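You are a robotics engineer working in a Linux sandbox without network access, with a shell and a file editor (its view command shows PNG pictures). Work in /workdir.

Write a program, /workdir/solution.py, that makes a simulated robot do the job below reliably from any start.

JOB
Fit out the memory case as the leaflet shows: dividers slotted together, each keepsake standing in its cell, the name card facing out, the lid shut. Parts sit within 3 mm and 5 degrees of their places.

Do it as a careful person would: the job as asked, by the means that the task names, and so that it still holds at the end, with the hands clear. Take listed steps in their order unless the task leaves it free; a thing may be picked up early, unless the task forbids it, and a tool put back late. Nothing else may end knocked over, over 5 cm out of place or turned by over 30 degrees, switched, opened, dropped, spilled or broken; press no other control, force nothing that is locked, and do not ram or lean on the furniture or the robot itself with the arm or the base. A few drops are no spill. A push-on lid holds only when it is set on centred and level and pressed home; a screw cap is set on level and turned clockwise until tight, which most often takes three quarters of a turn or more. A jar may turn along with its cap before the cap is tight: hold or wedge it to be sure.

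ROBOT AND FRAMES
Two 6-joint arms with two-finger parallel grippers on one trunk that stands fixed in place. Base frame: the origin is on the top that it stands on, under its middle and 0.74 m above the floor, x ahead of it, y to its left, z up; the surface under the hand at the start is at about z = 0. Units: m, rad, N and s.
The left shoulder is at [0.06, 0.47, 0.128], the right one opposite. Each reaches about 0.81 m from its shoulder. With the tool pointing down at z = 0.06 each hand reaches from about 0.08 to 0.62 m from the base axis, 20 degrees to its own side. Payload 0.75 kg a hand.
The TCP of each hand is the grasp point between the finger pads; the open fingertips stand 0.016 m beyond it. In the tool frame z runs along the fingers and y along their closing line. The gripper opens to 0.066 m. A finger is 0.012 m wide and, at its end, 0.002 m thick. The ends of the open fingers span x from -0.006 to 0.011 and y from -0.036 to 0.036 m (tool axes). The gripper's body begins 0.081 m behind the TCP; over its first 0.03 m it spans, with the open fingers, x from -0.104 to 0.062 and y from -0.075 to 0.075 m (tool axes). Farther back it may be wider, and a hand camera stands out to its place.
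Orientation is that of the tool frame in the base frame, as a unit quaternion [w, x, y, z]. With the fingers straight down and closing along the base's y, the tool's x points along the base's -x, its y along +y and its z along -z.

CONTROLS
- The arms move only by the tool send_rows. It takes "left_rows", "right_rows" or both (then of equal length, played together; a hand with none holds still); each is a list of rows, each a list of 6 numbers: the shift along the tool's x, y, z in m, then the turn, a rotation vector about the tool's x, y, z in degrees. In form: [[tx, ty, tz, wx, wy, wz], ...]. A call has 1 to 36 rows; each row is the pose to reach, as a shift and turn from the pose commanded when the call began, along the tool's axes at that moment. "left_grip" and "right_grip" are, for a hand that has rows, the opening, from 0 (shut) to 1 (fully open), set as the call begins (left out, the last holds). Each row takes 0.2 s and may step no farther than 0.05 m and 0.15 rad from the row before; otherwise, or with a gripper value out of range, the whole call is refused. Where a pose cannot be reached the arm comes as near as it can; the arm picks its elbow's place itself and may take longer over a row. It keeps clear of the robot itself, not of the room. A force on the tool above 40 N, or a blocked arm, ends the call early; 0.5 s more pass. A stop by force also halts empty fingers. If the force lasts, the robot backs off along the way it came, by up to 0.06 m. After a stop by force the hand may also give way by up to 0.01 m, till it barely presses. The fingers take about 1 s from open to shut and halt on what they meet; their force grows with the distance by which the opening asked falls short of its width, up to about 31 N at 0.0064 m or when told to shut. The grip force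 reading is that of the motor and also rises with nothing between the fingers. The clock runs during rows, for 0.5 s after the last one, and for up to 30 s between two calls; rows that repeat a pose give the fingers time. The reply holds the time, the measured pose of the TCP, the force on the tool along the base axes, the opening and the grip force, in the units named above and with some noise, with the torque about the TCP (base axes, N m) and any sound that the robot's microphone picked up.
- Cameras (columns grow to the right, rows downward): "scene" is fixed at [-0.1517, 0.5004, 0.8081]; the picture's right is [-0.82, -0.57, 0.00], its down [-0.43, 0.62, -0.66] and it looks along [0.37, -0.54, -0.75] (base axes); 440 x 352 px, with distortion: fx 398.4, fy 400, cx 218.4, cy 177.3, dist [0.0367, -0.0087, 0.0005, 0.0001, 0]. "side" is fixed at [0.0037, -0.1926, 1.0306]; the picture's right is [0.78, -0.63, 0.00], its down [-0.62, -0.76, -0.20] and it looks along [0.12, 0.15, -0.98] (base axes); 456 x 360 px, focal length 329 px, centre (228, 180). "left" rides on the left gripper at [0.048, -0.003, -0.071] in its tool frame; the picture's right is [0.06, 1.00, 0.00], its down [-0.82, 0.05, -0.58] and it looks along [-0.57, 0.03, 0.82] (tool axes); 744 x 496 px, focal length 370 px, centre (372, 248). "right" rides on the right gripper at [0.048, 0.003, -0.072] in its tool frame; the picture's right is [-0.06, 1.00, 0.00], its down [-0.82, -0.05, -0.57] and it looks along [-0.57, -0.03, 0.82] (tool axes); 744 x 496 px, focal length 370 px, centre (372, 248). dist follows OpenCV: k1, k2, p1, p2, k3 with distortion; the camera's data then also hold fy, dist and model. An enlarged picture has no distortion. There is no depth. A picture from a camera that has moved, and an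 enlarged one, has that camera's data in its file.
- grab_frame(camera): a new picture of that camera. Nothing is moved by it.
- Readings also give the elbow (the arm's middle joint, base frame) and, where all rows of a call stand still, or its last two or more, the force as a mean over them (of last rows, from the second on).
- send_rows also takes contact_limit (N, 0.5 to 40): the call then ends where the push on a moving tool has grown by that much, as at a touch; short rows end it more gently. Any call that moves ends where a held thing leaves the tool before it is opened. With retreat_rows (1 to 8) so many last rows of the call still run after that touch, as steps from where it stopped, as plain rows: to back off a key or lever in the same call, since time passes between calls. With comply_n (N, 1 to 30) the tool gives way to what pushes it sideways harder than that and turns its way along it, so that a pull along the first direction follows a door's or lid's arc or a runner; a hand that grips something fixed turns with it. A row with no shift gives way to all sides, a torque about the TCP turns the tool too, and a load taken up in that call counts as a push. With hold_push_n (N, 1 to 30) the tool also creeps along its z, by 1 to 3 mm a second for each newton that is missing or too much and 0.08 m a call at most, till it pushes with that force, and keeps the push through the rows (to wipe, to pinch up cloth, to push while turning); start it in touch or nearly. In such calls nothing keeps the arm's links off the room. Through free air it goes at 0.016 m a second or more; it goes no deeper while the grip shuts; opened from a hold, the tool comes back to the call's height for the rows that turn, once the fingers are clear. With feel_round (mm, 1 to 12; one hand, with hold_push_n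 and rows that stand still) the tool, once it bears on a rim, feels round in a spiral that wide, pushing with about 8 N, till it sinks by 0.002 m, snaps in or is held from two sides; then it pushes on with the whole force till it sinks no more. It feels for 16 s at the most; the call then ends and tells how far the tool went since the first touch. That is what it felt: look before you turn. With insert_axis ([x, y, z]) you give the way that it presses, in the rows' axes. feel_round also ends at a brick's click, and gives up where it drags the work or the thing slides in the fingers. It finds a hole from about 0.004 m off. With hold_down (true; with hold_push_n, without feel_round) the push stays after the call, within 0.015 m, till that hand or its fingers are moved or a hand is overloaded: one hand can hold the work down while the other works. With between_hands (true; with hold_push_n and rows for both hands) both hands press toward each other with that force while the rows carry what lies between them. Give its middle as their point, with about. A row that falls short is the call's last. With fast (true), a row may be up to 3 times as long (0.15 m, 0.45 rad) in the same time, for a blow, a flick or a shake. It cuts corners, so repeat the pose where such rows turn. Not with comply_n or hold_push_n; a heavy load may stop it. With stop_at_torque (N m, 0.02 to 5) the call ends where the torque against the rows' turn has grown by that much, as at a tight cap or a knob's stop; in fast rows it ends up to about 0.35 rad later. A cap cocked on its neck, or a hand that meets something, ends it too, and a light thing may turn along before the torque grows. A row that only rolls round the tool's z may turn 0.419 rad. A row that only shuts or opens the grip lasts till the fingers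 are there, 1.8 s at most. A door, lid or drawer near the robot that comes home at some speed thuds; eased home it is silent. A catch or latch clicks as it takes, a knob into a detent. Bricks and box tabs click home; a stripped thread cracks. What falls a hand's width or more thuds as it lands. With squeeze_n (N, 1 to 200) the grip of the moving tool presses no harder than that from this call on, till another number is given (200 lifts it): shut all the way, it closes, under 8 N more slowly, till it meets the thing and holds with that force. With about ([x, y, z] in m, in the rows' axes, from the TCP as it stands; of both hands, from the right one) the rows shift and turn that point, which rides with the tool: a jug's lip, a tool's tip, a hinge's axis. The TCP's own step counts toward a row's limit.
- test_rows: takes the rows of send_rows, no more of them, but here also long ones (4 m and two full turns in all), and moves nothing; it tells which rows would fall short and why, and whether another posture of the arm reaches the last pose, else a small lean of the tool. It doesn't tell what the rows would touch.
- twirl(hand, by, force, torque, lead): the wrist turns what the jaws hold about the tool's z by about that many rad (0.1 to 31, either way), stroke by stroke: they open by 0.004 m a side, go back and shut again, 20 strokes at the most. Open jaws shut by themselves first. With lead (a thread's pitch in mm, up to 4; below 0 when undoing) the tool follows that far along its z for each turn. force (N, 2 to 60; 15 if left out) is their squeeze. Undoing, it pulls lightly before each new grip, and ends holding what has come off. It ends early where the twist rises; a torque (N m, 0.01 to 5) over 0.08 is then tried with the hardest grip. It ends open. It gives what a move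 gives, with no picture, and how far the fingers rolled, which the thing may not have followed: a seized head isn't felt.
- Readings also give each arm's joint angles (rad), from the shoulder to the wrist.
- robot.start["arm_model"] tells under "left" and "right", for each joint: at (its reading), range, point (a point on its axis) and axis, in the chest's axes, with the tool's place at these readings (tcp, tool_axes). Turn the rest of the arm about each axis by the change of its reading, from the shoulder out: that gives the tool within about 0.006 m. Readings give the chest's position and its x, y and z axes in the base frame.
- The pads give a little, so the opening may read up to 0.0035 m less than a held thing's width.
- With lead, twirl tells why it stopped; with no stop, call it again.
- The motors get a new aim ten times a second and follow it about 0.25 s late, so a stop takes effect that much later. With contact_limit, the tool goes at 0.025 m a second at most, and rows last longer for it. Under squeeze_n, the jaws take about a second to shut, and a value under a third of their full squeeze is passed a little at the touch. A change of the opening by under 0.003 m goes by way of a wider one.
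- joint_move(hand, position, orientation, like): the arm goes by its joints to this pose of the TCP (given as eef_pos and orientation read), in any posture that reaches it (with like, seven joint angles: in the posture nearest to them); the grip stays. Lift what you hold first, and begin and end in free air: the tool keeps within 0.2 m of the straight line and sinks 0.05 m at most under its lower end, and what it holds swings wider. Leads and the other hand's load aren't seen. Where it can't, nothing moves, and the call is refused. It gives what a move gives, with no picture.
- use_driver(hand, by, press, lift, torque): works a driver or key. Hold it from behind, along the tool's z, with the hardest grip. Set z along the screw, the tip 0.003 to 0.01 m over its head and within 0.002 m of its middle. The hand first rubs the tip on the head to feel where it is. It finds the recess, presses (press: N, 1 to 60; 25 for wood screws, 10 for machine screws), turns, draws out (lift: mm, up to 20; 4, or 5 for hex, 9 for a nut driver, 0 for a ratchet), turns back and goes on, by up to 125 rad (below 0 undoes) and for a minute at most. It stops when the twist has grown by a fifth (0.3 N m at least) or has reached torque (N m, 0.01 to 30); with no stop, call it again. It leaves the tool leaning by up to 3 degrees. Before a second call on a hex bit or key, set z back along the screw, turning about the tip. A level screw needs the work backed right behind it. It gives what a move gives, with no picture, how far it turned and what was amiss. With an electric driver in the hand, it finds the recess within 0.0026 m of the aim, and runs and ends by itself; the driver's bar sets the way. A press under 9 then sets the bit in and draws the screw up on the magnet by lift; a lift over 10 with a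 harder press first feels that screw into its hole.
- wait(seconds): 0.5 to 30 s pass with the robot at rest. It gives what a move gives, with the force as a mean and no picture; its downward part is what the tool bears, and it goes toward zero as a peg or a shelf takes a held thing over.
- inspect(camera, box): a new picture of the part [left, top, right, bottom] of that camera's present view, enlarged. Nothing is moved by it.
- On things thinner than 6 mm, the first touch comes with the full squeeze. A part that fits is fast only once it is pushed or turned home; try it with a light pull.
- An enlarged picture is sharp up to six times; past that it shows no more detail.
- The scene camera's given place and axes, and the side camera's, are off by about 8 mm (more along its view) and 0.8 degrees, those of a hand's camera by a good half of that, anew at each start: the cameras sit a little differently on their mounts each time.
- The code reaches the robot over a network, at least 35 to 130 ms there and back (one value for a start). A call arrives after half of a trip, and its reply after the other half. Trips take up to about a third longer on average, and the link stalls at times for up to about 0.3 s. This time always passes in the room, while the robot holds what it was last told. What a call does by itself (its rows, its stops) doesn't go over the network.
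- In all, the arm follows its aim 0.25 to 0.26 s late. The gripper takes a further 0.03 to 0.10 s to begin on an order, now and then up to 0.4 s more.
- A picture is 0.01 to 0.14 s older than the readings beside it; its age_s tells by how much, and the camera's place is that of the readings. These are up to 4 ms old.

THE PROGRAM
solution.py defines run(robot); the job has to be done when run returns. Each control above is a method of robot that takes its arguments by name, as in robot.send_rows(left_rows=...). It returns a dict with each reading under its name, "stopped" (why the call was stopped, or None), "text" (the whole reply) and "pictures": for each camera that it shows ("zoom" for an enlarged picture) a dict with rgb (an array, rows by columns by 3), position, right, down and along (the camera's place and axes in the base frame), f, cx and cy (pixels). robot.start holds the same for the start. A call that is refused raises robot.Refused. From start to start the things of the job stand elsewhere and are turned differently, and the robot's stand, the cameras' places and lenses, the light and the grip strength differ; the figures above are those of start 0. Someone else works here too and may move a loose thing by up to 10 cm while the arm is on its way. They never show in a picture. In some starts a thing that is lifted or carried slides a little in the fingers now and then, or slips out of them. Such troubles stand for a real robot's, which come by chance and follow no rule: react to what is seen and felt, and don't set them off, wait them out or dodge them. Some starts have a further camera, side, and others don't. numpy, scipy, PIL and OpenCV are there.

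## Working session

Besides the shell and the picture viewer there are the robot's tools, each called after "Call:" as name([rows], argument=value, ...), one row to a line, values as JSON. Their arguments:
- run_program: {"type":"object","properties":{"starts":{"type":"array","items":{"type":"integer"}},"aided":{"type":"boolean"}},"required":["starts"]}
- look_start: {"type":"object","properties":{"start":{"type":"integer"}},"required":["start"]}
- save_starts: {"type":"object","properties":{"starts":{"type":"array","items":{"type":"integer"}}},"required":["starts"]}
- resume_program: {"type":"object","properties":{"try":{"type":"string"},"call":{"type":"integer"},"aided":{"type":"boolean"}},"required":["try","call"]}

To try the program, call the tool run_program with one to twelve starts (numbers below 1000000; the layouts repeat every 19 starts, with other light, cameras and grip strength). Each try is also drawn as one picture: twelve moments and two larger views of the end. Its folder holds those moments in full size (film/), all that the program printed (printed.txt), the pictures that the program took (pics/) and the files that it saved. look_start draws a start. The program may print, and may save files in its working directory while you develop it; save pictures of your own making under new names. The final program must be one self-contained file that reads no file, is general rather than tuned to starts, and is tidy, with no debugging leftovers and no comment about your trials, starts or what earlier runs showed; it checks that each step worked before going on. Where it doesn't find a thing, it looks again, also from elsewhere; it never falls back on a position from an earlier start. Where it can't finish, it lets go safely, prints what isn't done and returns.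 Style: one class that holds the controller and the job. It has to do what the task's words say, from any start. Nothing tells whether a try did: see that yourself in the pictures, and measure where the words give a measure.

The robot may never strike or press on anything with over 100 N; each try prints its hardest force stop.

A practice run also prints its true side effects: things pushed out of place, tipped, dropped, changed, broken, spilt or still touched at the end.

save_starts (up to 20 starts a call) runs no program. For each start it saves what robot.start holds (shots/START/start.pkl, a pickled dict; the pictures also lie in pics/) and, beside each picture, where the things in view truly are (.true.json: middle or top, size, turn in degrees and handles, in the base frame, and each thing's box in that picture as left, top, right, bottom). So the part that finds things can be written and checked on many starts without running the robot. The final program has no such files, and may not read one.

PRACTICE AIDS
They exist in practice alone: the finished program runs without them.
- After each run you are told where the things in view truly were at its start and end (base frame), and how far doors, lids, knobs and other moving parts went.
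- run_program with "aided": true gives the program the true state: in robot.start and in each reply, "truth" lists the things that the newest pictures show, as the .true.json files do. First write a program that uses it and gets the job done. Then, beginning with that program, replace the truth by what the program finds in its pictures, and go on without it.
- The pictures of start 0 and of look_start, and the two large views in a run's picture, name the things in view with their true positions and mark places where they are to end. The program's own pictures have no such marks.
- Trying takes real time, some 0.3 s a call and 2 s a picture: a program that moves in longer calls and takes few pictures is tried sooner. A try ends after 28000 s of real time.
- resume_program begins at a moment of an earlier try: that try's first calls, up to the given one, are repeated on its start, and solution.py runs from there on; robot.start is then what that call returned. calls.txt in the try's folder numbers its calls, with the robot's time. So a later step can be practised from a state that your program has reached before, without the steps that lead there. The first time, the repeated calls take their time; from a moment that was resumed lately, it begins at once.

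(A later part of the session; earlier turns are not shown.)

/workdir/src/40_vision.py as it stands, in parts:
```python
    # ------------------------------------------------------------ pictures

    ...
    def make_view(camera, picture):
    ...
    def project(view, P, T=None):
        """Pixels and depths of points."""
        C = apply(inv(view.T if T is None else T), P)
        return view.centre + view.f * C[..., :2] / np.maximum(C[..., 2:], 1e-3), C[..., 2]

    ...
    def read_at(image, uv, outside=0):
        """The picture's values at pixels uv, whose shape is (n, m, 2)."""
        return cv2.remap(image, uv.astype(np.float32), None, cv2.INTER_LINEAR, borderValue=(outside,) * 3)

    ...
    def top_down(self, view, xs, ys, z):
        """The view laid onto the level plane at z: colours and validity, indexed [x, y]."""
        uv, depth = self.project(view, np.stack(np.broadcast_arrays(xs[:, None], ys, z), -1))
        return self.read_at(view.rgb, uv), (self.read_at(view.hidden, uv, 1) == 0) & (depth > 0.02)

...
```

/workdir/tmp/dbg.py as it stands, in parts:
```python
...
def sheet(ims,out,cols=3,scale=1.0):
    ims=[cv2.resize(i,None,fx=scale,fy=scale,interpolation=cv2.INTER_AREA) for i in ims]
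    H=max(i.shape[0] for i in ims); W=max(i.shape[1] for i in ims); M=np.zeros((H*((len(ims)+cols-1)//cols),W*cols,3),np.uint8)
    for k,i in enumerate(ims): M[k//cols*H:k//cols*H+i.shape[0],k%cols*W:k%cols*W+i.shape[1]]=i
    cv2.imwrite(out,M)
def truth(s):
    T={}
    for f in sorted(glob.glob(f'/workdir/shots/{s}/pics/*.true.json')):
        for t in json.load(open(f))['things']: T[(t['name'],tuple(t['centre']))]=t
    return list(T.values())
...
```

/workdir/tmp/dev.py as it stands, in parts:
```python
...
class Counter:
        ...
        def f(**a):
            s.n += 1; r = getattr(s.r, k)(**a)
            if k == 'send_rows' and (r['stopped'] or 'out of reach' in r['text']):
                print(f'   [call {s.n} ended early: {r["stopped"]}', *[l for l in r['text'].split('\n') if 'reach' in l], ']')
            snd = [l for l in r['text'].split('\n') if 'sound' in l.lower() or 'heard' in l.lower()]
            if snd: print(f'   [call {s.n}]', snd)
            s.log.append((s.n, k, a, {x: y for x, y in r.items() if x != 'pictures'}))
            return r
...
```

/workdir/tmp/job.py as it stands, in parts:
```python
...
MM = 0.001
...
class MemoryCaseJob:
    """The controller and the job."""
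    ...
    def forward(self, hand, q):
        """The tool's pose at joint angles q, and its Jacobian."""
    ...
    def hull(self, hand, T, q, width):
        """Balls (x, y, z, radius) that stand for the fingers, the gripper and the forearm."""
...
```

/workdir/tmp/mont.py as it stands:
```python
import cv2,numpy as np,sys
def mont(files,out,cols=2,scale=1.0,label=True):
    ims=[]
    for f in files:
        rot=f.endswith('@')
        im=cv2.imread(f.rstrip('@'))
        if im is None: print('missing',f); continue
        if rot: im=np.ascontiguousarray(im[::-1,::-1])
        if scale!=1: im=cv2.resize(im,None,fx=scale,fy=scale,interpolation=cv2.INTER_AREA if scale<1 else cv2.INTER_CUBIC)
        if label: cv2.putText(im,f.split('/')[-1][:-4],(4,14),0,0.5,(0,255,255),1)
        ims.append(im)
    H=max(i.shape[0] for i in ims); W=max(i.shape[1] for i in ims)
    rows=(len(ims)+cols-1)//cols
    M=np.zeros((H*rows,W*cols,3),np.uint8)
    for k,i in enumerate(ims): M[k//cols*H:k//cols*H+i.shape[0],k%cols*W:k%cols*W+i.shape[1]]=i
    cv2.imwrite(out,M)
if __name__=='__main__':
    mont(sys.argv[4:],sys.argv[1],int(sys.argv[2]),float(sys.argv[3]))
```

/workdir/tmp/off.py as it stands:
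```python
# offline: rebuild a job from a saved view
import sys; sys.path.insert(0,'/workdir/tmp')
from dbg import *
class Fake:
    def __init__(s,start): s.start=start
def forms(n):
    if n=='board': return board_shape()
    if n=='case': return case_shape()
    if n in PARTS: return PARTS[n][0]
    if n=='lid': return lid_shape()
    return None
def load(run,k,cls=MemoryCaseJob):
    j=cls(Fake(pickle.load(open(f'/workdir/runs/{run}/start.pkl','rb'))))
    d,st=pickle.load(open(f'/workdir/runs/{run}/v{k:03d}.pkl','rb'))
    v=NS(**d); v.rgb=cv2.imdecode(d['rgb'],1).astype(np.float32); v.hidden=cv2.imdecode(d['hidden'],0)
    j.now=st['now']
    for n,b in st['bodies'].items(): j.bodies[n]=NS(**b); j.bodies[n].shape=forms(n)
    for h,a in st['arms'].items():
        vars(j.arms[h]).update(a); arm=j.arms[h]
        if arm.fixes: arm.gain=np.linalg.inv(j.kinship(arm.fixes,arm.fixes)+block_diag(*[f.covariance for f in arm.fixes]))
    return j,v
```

Call:
run_program(starts=[0,5], aided=true)

```text
start 0: the program ran to its end; ended at 79 s after 47 calls; force stops 0; side effects: none; picture: runs/012_start0/film.png
truly, at the start (base frame, m): long divider middle [0.185, 0.245, 0.021], turned -90.0 degrees; short divider middle [0.185, -0.245, 0.021], turned -90.0 degrees; long divider middle [0.232, 0.245, 0.021], turned -90.0 degrees; short divider middle [0.232, -0.245, 0.021], turned -90.0 degrees; model lighthouse middle [0.137, -0.149, 0.018], turned 13.0 degrees; little sand jar middle [0.265, -0.319, 0.022], turned 72.0 degrees; sea urchin shell middle [0.402, 0.091, 0.017], turned -29.0 degrees; pocket compass middle [0.384, -0.34, 0.013], turned 33.0 degrees; beach pebble middle [0.138, 0.045, 0.012], turned 6.0 degrees; model buoy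 middle [0.163, -0.35, 0.021], turned 86.0 degrees; kite string reel middle [0.324, -0.279, 0.019], turned 2.0 degrees; larch cone middle [0.238, -0.383, 0.022], turned -100.0 degrees; green-topped film tub middle [0.064, 0.143, 0.015], turned -105.0 degrees; glazed lid middle [0.358, 0.25, 0.021], turned -90.0 degrees; seaside name card middle [0.285, -0.21, 0.022], turned -90.0 degrees; memory case middle [0.262, -0.015, 0.028], turned -90.0 degrees
truly, at the end (base frame, m): long divider middle [0.185, 0.245, 0.021], turned -90.0 degrees; short divider middle [0.185, -0.245, 0.021], turned -90.0 degrees; long divider middle [0.232, 0.245, 0.021], turned -90.0 degrees; short divider middle [0.232, -0.245, 0.021], turned -90.0 degrees; model lighthouse middle [0.137, -0.149, 0.018], turned 13.0 degrees; little sand jar middle [0.265, -0.319, 0.022], turned 72.0 degrees; sea urchin shell middle [0.402, 0.091, 0.017], turned -29.0 degrees; pocket compass middle [0.384, -0.34, 0.013], turned 33.0 degrees; beach pebble middle [0.138, 0.045, 0.012], turned 6.0 degrees; model buoy middle [0.163, -0.35, 0.021], turned 86.0 degrees; kite string reel middle [0.324, -0.279, 0.019], turned 2.0 degrees; larch cone middle [0.238, -0.383, 0.022], turned -100.0 degrees; green-topped film tub middle [0.064, 0.143, 0.015], turned -105.0 degrees; glazed lid middle [0.358, 0.25, 0.021], turned -90.0 degrees; seaside name card middle [0.18, -0.015, 0.028], turned -90.0 degrees; memory case middle [0.262, -0.015, 0.028], turned -90.0 degrees
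   grasp 0.0009 30.9 [ 0.71 -0.27  0.28  0.03  0.17 -0.05]
      own 0 change [ 1.11  0.11 -0.49  0.21 -0.13  0.09] y -1.11
       [[4.3, -4.0, 46.6], [4.3, -4.0, 46.1]] [2.4, 5.8, -1.2] [-0.7, -2.6, 1.2] call 18 view 7
      own 0 change [ 1.08 -1.07 -0.67  0.04 -0.15  0.08] y -2.19
       [[2.3, -1.1, 11.8], [2.0, -1.1, 11.8]] [2.1, 3.1, 0.8] [1.7, 9.4, -0.3] call 26 view 9
True
       [[0.3, -0.0, 0.6], [0.3, -0.0, 0.7]] [1.8, 2.3, -0.1] [-0.2, -0.9, 0.1] call 30 view 10
   [call 33 ended early: None right hand out of reach, approached as far as the arm can: row 18 (row 18: the arm would meet the robot's body; short by 0.008 m and 0.0 rad) ]
larch cone the right hand has no clear way
   [call 34 ended early: None right hand out of reach, approached as far as the arm can: row 7 (row 7: the arm would meet the robot's body; short by 0.011 m and 0.0 rad) ]
model buoy the right hand has no clear way
pocket compass 0.045 0.24 True view 12
little sand jar 0.045 0.2 True view 14
kite string reel 0.045 0.24 True view 16
model lighthouse 0.045 0.2 True view 18
   [call 47 ended early: stopped in row 10 (right hand): the arm was blocked (upper arm on something outside); the commanded pose is now the measured one ]
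Traceback (most recent call last):
  File "solution.py", line 1053, in run
    try: main(j)
         ~~~~^^^
  File "solution.py", line 1075, in main
    if last and last!=hand: j.park(last)
                            ~~~~~~^^^^^^
  File "solution.py", line 453, in park
    self.travel(hand, goal)
    ~~~~~~~~~~~^^^^^^^^^^^^
  File "solution.py", line 447, in travel
    raise Trouble(f"the {hand} hand has no clear way")
<run_path>.Trouble: the right hand has no clear way

calls 47 views 18 robot time 79.4 real 102

start 5: the program ran to its end; ended at 102 s after 60 calls; force stops 0; side effects: none; picture: runs/012_start5/film.png
truly, at the start (base frame, m): long divider middle [0.185, 0.245, 0.021], turned -90.0 degrees; short divider middle [0.185, -0.245, 0.021], turned -90.0 degrees; long divider middle [0.232, 0.245, 0.021], turned -90.0 degrees; short divider middle [0.232, -0.245, 0.021], turned -90.0 degrees; model lighthouse middle [0.242, -0.366, 0.022], turned 104.0 degrees; little sand jar middle [0.436, -0.074, 0.022], turned -114.0 degrees; sea urchin shell middle [0.322, -0.178, 0.017], turned -22.0 degrees; pocket compass middle [0.037, -0.162, 0.007], turned -136.0 degrees; beach pebble middle [0.396, -0.379, 0.016], turned 9.0 degrees; model buoy middle [0.406, -0.438, 0.015], turned 43.0 degrees; kite string reel middle [0.137, -0.105, 0.016], turned 171.0 degrees; larch cone middle [0.103, -0.171, 0.016], turned 60.0 degrees; green-topped film tub middle [0.284, -0.305, 0.021], turned 168.0 degrees; glazed lid middle [0.358, 0.25, 0.021], turned -90.0 degrees; seaside name card middle [0.285, -0.21, 0.022], turned -90.0 degrees; green twine spool middle [0.615, 0.54, 0.025], turned 90.0 degrees
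truly, at the end (base frame, m): long divider middle [0.185, 0.245, 0.021], turned -90.0 degrees; short divider middle [0.185, -0.245, 0.021], turned -90.0 degrees; long divider middle [0.232, 0.245, 0.021], turned -90.0 degrees; short divider middle [0.232, -0.245, 0.021], turned -90.0 degrees; model lighthouse middle [0.242, -0.366, 0.022], turned 104.0 degrees; little sand jar middle [0.436, -0.074, 0.022], turned -114.0 degrees; sea urchin shell middle [0.322, -0.178, 0.017], turned -22.0 degrees; pocket compass middle [0.037, -0.162, 0.007], turned -136.0 degrees; beach pebble middle [0.396, -0.379, 0.016], turned 9.0 degrees; model buoy middle [0.406, -0.438, 0.015], turned 43.0 degrees; kite string reel middle [0.137, -0.105, 0.016], turned 171.0 degrees; larch cone middle [0.103, -0.171, 0.016], turned 60.0 degrees; green-topped film tub middle [0.284, -0.305, 0.021], turned 168.0 degrees; glazed lid middle [0.358, 0.25, 0.021], turned -90.0 degrees; seaside name card middle [0.179, -0.014, 0.028], turned -90.0 degrees; folded cream baby top middle [0.402, 0.736, 0.034], turned -89.0 degrees
   grasp 0.0008 33.6 [ 0.62  0.78 -0.38 -0.25 -0.09  0.14]
      own 0 change [-0.4   0.35 -1.74  0.28  0.07 -0.01] y 0.4
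       [[-2.6, -2.2, 44.5], [-2.9, -2.2, 44.6]] [1.4, 5.5, -0.9] [0.3, 0.2, 1.9] call 16 view 7
      own 0 change [-0.91  0.15  1.   -0.37  0.02  0.01] y 1.31
       [[0.7, 0.5, 14.1], [0.5, 0.5, 13.9]] [1.5, 2.5, -0.1] [0.9, 10.6, -0.4] call 24 view 9
True
       [[0.2, 0.1, 0.3], [0.2, 0.1, 0.2]] [1.6, 2.4, 1.1] [1.3, 3.5, -3.5] call 28 view 10
   [call 31 ended early: stopped in row 12 (right hand): the arm was blocked; the commanded pose is now the measured one ]
model buoy the right hand has no clear way
beach pebble 0.045 0.2 True view 12
model lighthouse 0.045 0.16 True view 14
green-topped film tub 0.045 0.2 True view 16
sea urchin shell 0.065 0.16 True view 18
   [call 44 ended early: None right hand out of reach, approached as far as the arm can: row 28 (row 28: the arm would meet the robot's body; short by 0.008 m and 0.0 rad) ]
larch cone the right hand has no clear way
pocket compass 0.065 0.2 True view 20
kite string reel 0.045 0.24 True view 22
little sand jar 0.045 0.24 True view 24
knob 0.045 0.24 True view 26
lid corner 0.065 0.2 True view 28
calls 60 views 28 robot time 101.7 real 137
```

```bash
cd /workdir/tmp; cat > t7.py <<'E'
from off import *
for run,calls in (('012_start0',(32,33,34,46,47)),('012_start5',(30,31,44))):
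    j,v=load(run,12); fix,log=pickle.load(open(f'/workdir/runs/{run}/log.pkl','rb'))
    for n,k,a,r in log:
        if n in calls and k=='send_rows': print(run,n,len(a.get('right_rows',[])),r['right_joint angles'],r['right_eef_pos'],r['right_elbow'],r['right_ft_force'],r['stopped'])
print(j.arms['right'].range, j.arms['right'].point, j.arms['right'].zero)
E
python3 t7.py; python3 mont.py a.png 4 0.62 ../runs/012_start0/v0{12,14,16,18}.jpg ../runs/012_start5/v0{12,14,16,18,20,24,26,28}.jpg; ls ../runs/012_start0/film
```

```text
012_start0 32 17 [0.099, -0.375, 0.0, 2.046, 0.005, 1.491, 0.154] [0.299, -0.445, 0.1995] [0.0061, -0.475, 0.4289] [-5.1, -0.2, -4.1] None
012_start0 33 19 [-0.73, -0.255, 0.0, 2.538, 0.496, 1.314, -2.433] [0.2224, -0.4924, 0.0753] [0.0469, -0.458, 0.433] [1.5, -0.9, 2.6] None
012_start0 34 8 [-0.604, -0.258, 0.0, 2.456, 0.326, 1.419, -2.585] [0.2101, -0.4966, 0.0881] [0.044, -0.4589, 0.4329] [0.1, -1.5, 1.7] None
012_start0 47 15 [1.429, -0.532, 0.0, 2.402, -0.375, 1.389, 1.265] [0.1546, -0.3153, 0.1434] [0.0459, -0.5701, 0.417] [1.8, 1.3, 0.2] stopped in row 10 (right hand): the arm was blocked (upper arm on something outside); the commanded pose is now the measured one
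012_start5 30 16 [0.045, -0.367, 0.0, 2.025, 0.04, 1.463, 0.005] [0.3106, -0.4505, 0.2038] [0.0081, -0.4719, 0.4289] [-3.8, 1.1, -3.3] None
012_start5 31 15 [-0.66, -0.284, 0.0, 2.325, 0.59, 1.227, -1.665] [0.3059, -0.5283, 0.1276] [0.0389, -0.4532, 0.433] [-1.6, 3.1, -2.7] stopped in row 12 (right hand): the arm was blocked; the commanded pose is now the measured one
012_start5 44 28 [2.363, -0.225, 0.0, 2.684, -0.752, 0.927, 2.135] [0.0191, -0.2761, 0.0344] [0.0658, -0.4761, 0.434] [-1.4, -1.2, 2.0] None
[[-3.054  3.054]
 [-1.815  1.222]
 [ 0.035  3.107]
 [-3.054  3.054]
 [-1.833  2.199]
 [-3.054  3.054]] [[ 0.06  -0.47   0.08 ]
 [ 0.06  -0.47   0.128]
 [-0.021 -0.497  0.422]
 [ 0.169 -0.434  0.44 ]
 [ 0.263 -0.403  0.449]
 [ 0.262 -0.403  0.344]] [ 0.319 -0.477  1.958  0.     1.677  0.318]
00_0s.png
01_7s.png
02_16s.png
03_22s.png
04_30s.png
05_36s.png
06_49s.png
07_57s.png
08_63s.png
09_69s.png
10_76s.png
11_79s.png
```

View /workdir/tmp/a.png

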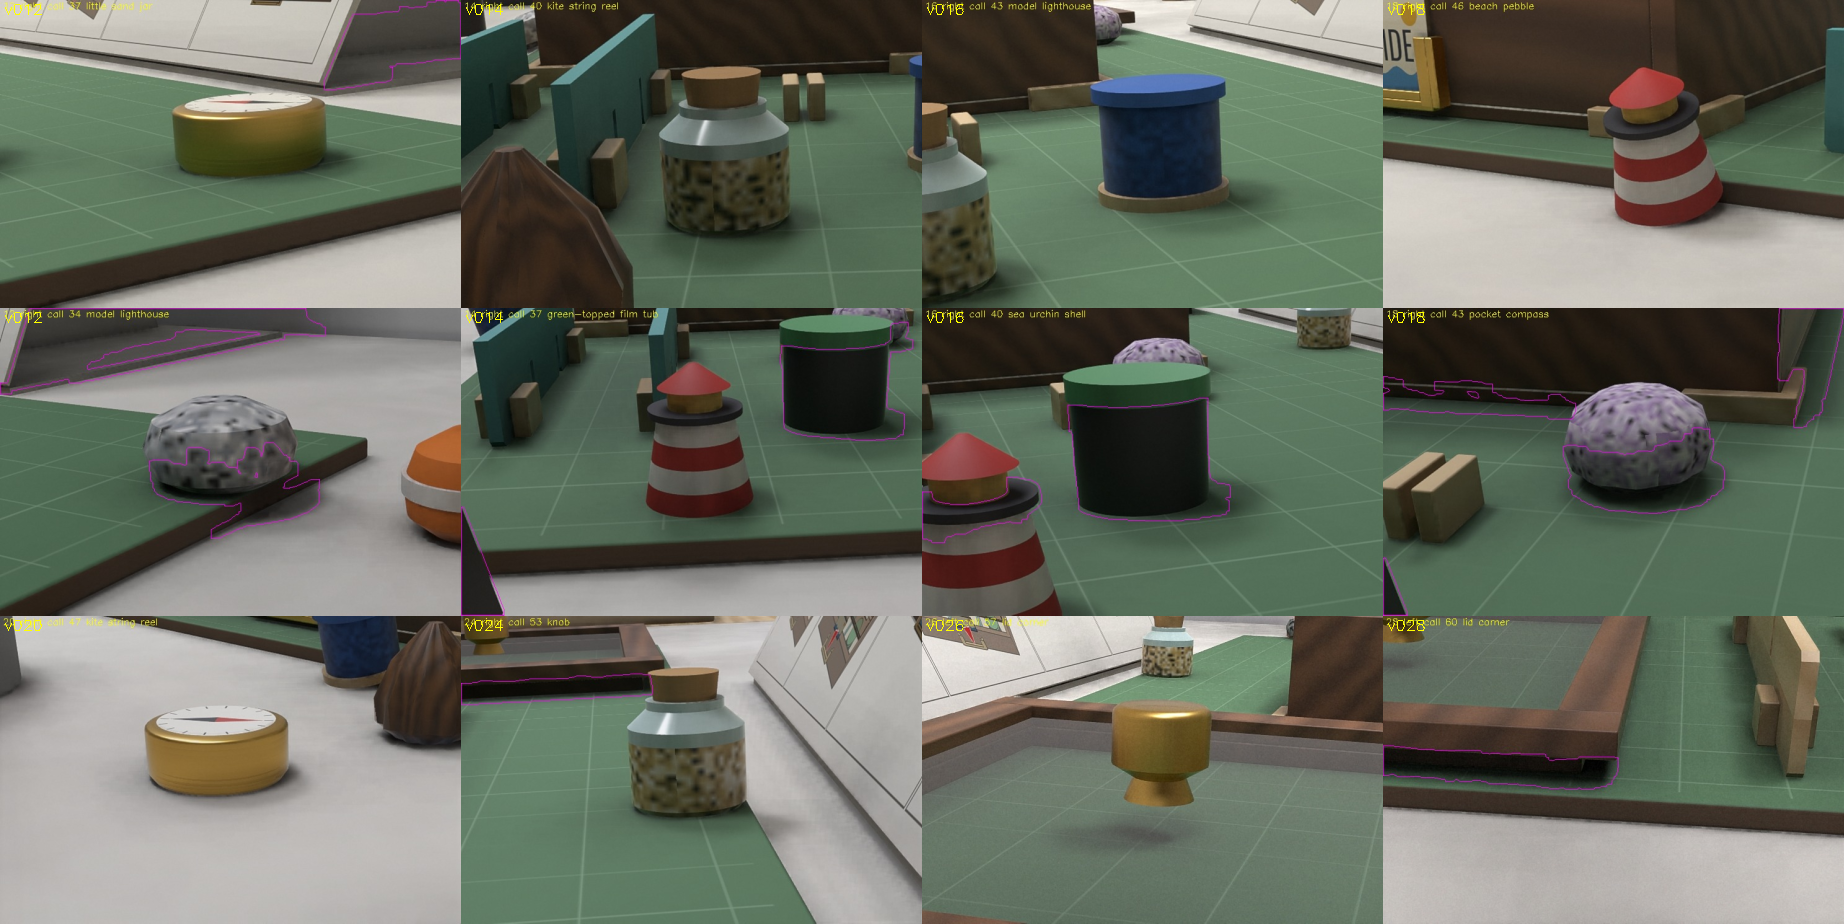

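```bash
cd /workdir/tmp; cat > t8.py <<'E'
from off import *
ims=[]
for s in (0,1,3,5,16,18):
    st=pickle.load(open(f'/workdir/shots/{s}/start.pkl','rb')); j=MemoryCaseJob(Fake(st))
    T=truth(s); L=sorted([t['centre'] for t in T if t['name']=='long divider']); o=np.array(L[0][:2])-[-.080,.260]
    cam='side' if 'side' in st['pictures'] else 'scene'
    v=j.make_view(cam,st['pictures'][cam]); xs=o[0]+np.arange(.7,-.5,-.003); ys=o[1]+np.arange(.9,-.9,-.003)
    im=np.ascontiguousarray(np.clip(j.top_down(v,xs,ys,0)[0][...,::-1]*1.2,0,255).astype(np.uint8))
    for y in np.arange(-.8,.81,.1): cv2.line(im,(int((.9-y)/.003),0),(int((.9-y)/.003),400),(0,0,255) if abs(y+.6)<.01 else (255,200,0),1)
    for x in np.arange(-.4,.7,.1): cv2.line(im,(0,int((.7-x)/.003)),(600,int((.7-x)/.003)),(0,0,255) if abs(x-.4)<.01 else (255,200,0),1)
    cv2.putText(im,f'{s} {cam}',(5,15),0,.5,(0,255,255)); ims.append(im)
sheet(ims,'a.png',3)
E
python3 t8.py; python3 mont.py b.png 2 1 ../runs/012_start0/film/11_79s.png ../runs/012_start0/film/04_30s.png
```

```text
(no output)
```

View /workdir/tmp/a.png

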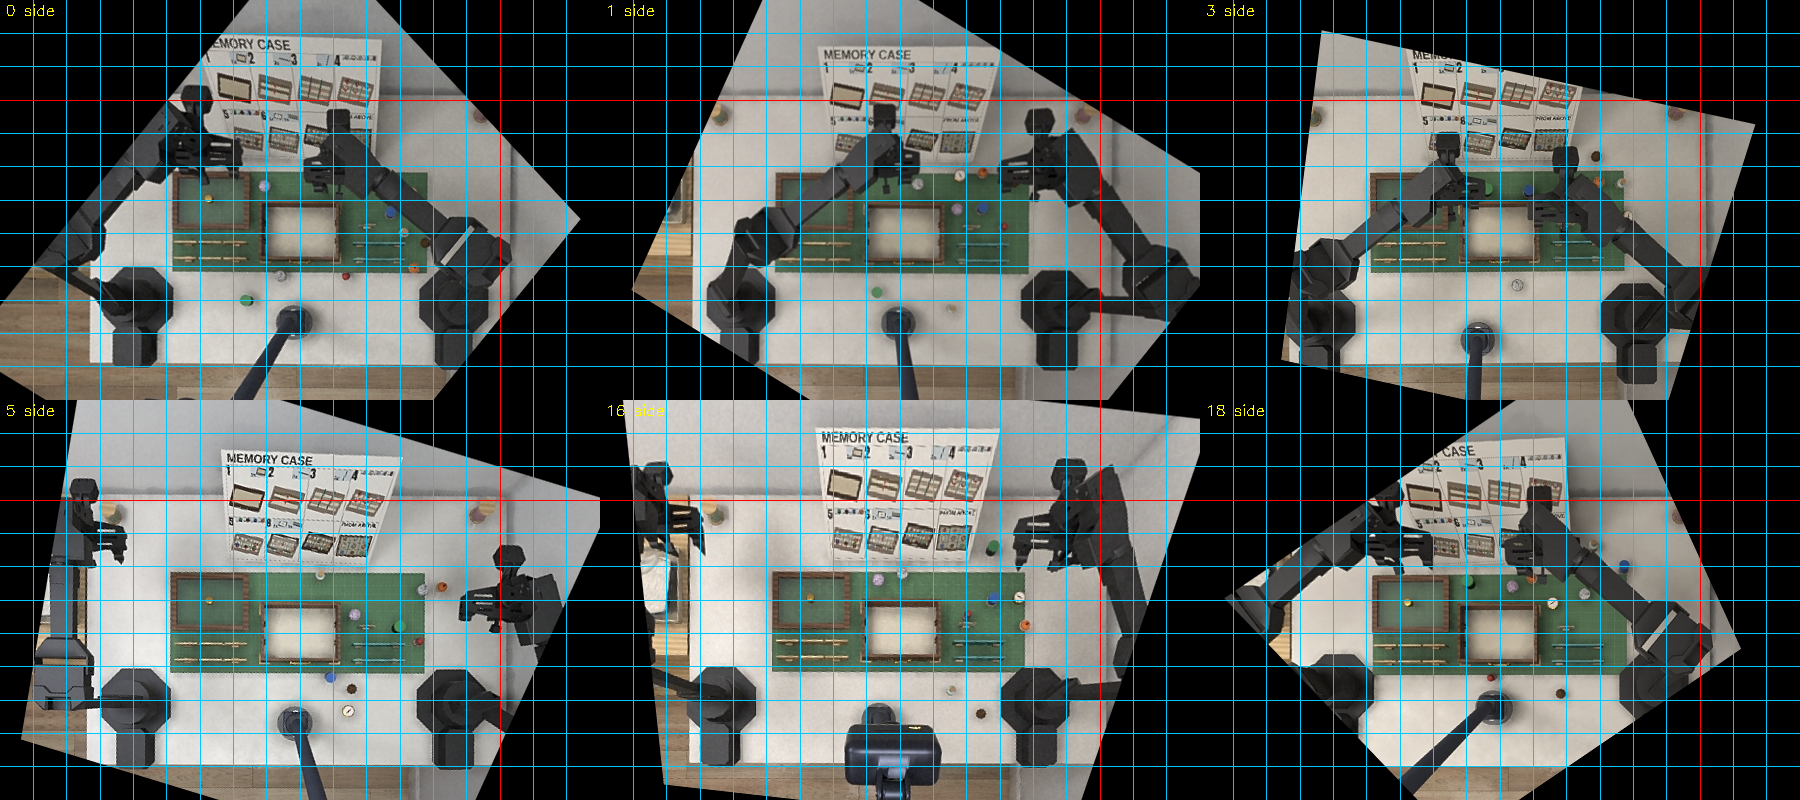

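View /workdir/tmp/b.png

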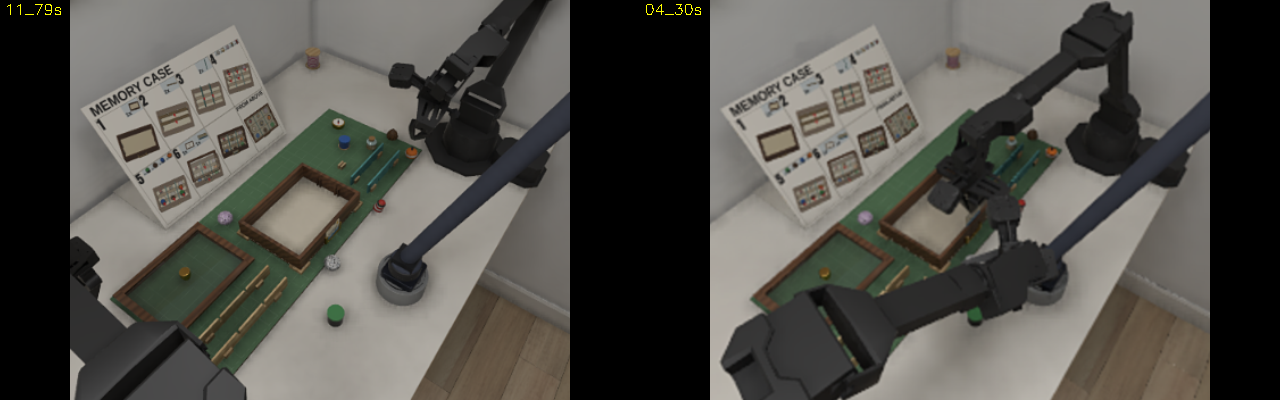

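```bash
cd /workdir
cd tmp; cat > t9.py <<'E'
from off import *
import off
off.forms=lambda n,f=off.forms: f(n) if n!='lid' else None
def side(run,k,p,z0,W=21,H=(-3,35),s=11):
    j,v=load(run,k); p=np.array(p); d=p-v.T[:3,3]; d[2]=0; d/=np.linalg.norm(d); u=np.array([d[1],-d[0],0])
    a=np.arange(-W*s,W*s)/s; h=np.arange(H[1]*s,H[0]*s,-1)/s
    P=np.r_[p[:2],z0]+a[None,:,None]*MM*u+h[:,None,None]*MM*np.array([0,0,1])
    im=np.ascontiguousarray(np.clip(255*(j.read_at(v.rgb,j.project(v,P)[0])[...,::-1]/255)**.65,0,255).astype(np.uint8))
    g=im.copy()
    for x in range(-20,21,5): cv2.line(g,(int((x+W)*s),0),(int((x+W)*s),999),(255,255,0) if x else (0,255,255),1)
    for z in range(0,36,5): cv2.line(g,(0,int((H[1]-z)*s)),(999,int((H[1]-z)*s)),(255,255,0) if z%10 else (0,255,255),1)
    return cv2.addWeighted(im,.55,g,.45,0)
A,B='012_start0','012_start5'
if __name__=='__main__':
  sheet([side(B,14,(.242,-.366,0),.006),side(B,24,(.436,-.074,0),.006),side(B,18,(.322,-.178,0),.006),side(A,12,(.384,-.34,0),.006),
   side(B,12,(.396,-.379,0),.006),side(B,12,(.406,-.438,0),0),side(A,16,(.324,-.279,0),.006),side(B,20,(.103,-.171,0),0),side(B,16,(.284,-.305,0),.006),side(B,26,(.358,.25,0),.006),side(B,11,(.406,-.438,0),0),side(A,13,(.238,-.383,0),.006)],'a.png',4)
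E
python3 t9.py
```

```text
(no output)
```

View /workdir/tmp/a.png

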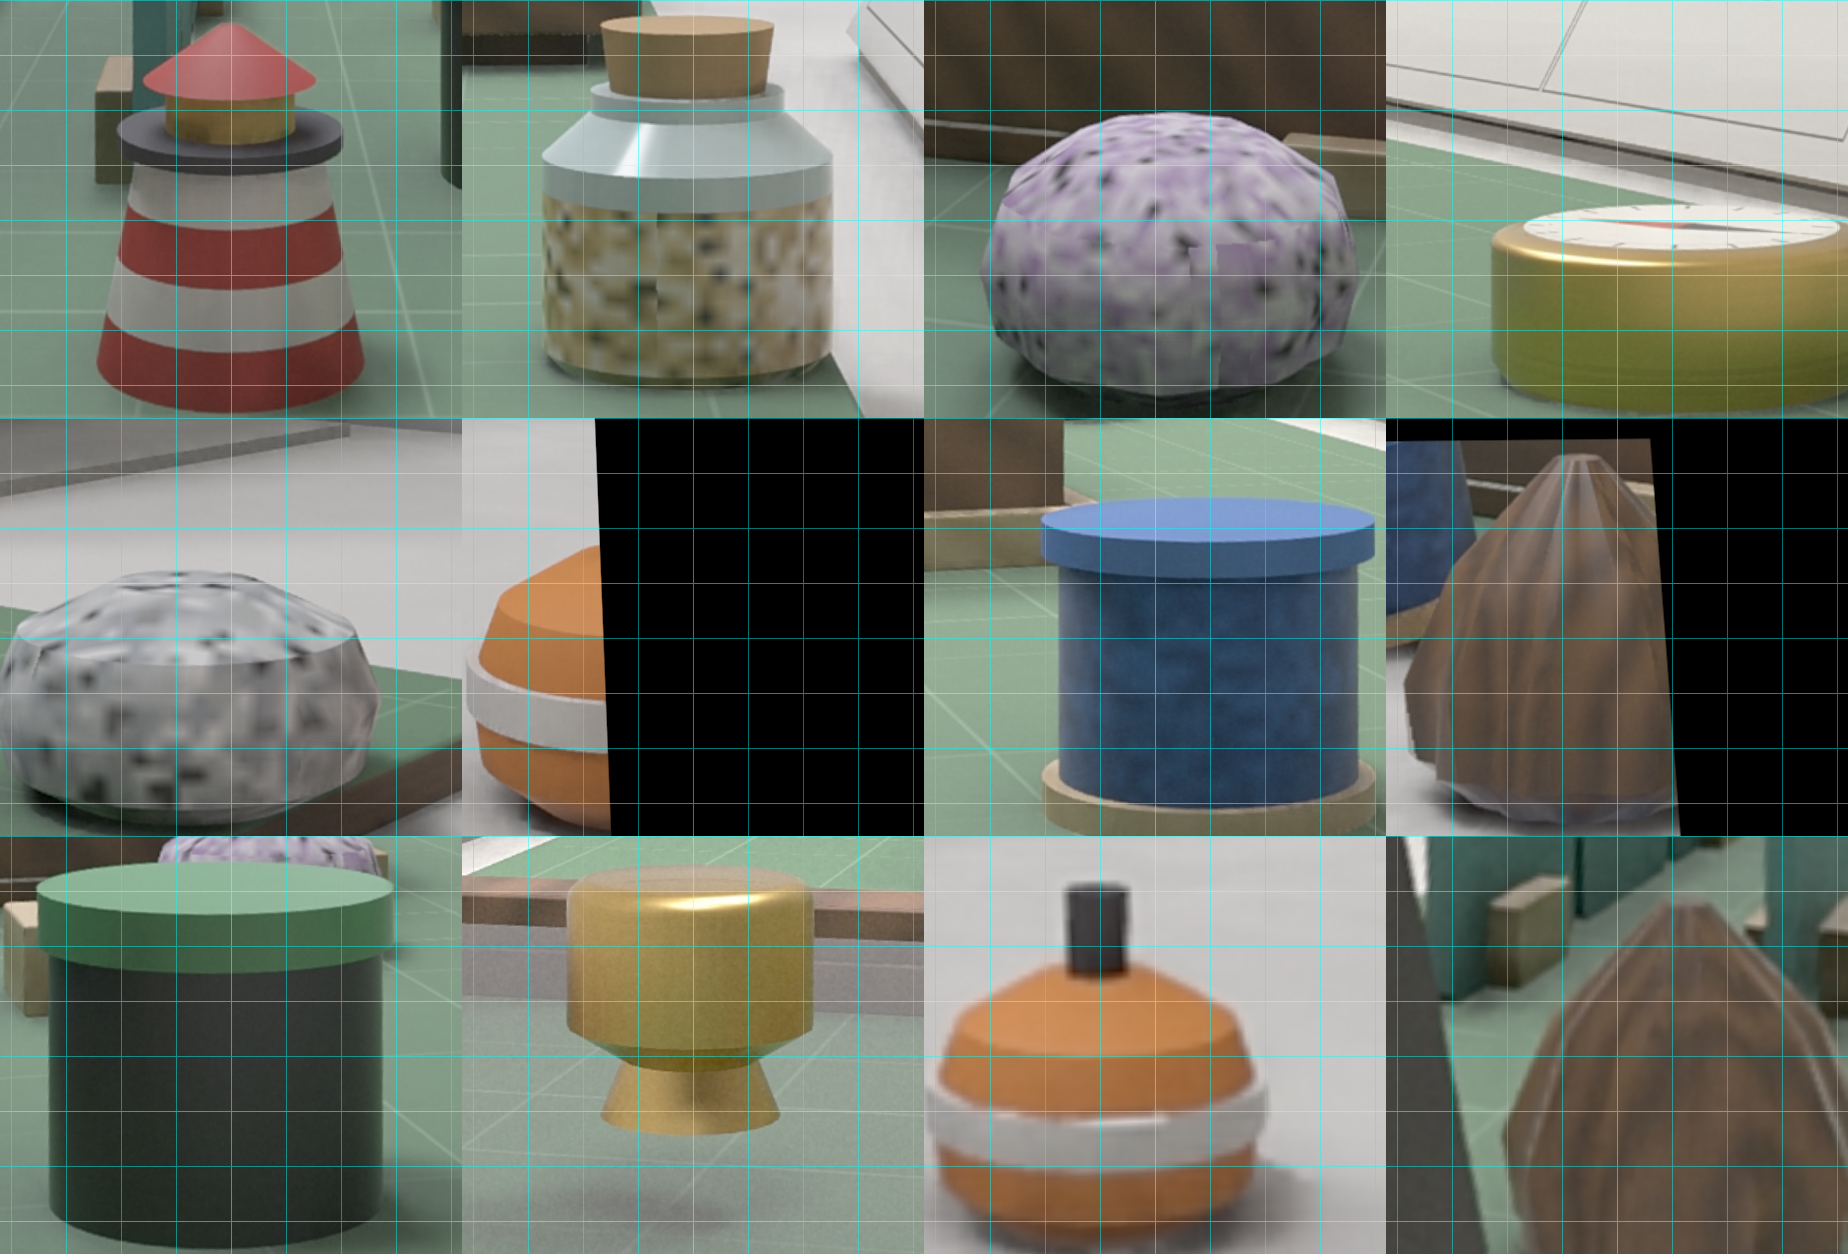

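```bash
cd /workdir/tmp; cat > t7.py <<'E'
from t9 import *
j,v=load(B,12)
for q in ([-0.73,-0.255,2.538,0.496,1.314,-2.433],[-0.604,-0.258,2.456,0.326,1.419,-2.585],[2.363,-0.225,2.684,-0.752,0.927,2.135],[-0.66,-0.284,2.325,0.59,1.227,-1.665],[1.429,-0.532,2.402,-0.375,1.389,1.265]):
    q=np.array(q); T=j.forward('right',q)[0]; b=j.hull('right',T,q,.066)[90:]
    print(q,(T[:3,2]).round(2)); print('  radial gap',((np.linalg.norm(b[:,:2]-[.06,-.47],axis=1)-b[:,3])*1000).round(),'\n  z',(b[:,2]*1000).round(), '\n  ymin',((b[:,1]-b[:,3])*1000).min().round(), (j.bodies['board'].T[:2,3]*1000).round())
j,v=load(B,28); a=np.clip(255*(v.rgb[::-1,::-1,::-1]/255)**.45,0,255).astype(np.uint8)
j,v=load(B,24); b=np.clip(255*(v.rgb[::-1,::-1,::-1]/255)**.45,0,255).astype(np.uint8)
sheet([cv2.resize(a[100:330,100:500],None,fx=2,fy=2),cv2.resize(b[0:230,0:400],None,fx=2,fy=2)],'a.png',2)
E
python3 t7.py
```

```text
[-0.73  -0.255  2.538  0.496  1.314 -2.433] [ 0.04  0.59 -0.81]
  radial gap [202. 167. 129.  97. 135. 152. 179. 149. 164. 126.  88.  51.  13. -25. -27.] 
  z [145. 146. 147. 148. 222. 204. 110. 189. 238. 270. 303. 335. 368. 401. 433.] 
  ymin -655.0 [265. -10.]
[-0.604 -0.258  2.456  0.326  1.419 -2.585] [-0.17  0.5  -0.85]
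  radial gap [198. 168. 137. 113. 118. 146. 196. 159. 179. 139.  98.  58.  17. -23. -26.] 
  z [161. 162. 163. 164. 234. 218. 128. 207. 257. 287. 316. 345. 375. 404. 433.] 
  ymin -642.0 [265. -10.]
[ 2.363 -0.225  2.684 -0.752  0.927  2.135] [ 0.44  0.34 -0.83]
  radial gap [102. 136. 174. 209. 175. 174. 159. 139. 135. 104.  72.  41.   9. -22. -36.] 
  z [111. 109. 107. 104. 180. 164.  73. 151. 201. 240. 279. 318. 356. 395. 434.] 
  ymin -521.0 [265. -10.]
[-0.66  -0.284  2.325  0.59   1.227 -1.665] [ 0.28  0.45 -0.85]
  radial gap [267. 232. 195. 163. 241. 238. 212. 199. 196. 151. 106.  62.  17. -27. -18.] 
  z [195. 199. 204. 209. 271. 256. 169. 246. 297. 320. 342. 365. 388. 410. 433.] 
  ymin -663.0 [265. -10.]
[ 1.429 -0.532  2.402 -0.375  1.389  1.265] [ 0.34 -0.15 -0.93]
  radial gap [109. 136. 168. 199. 202. 191. 139. 141. 141.  93.  45.  -3. -40.   8.  56.] 
  z [238. 229. 220. 212. 278. 271. 203. 273. 329. 343. 358. 373. 387. 402. 417.] 
  ymin -615.0 [265. -10.]
```

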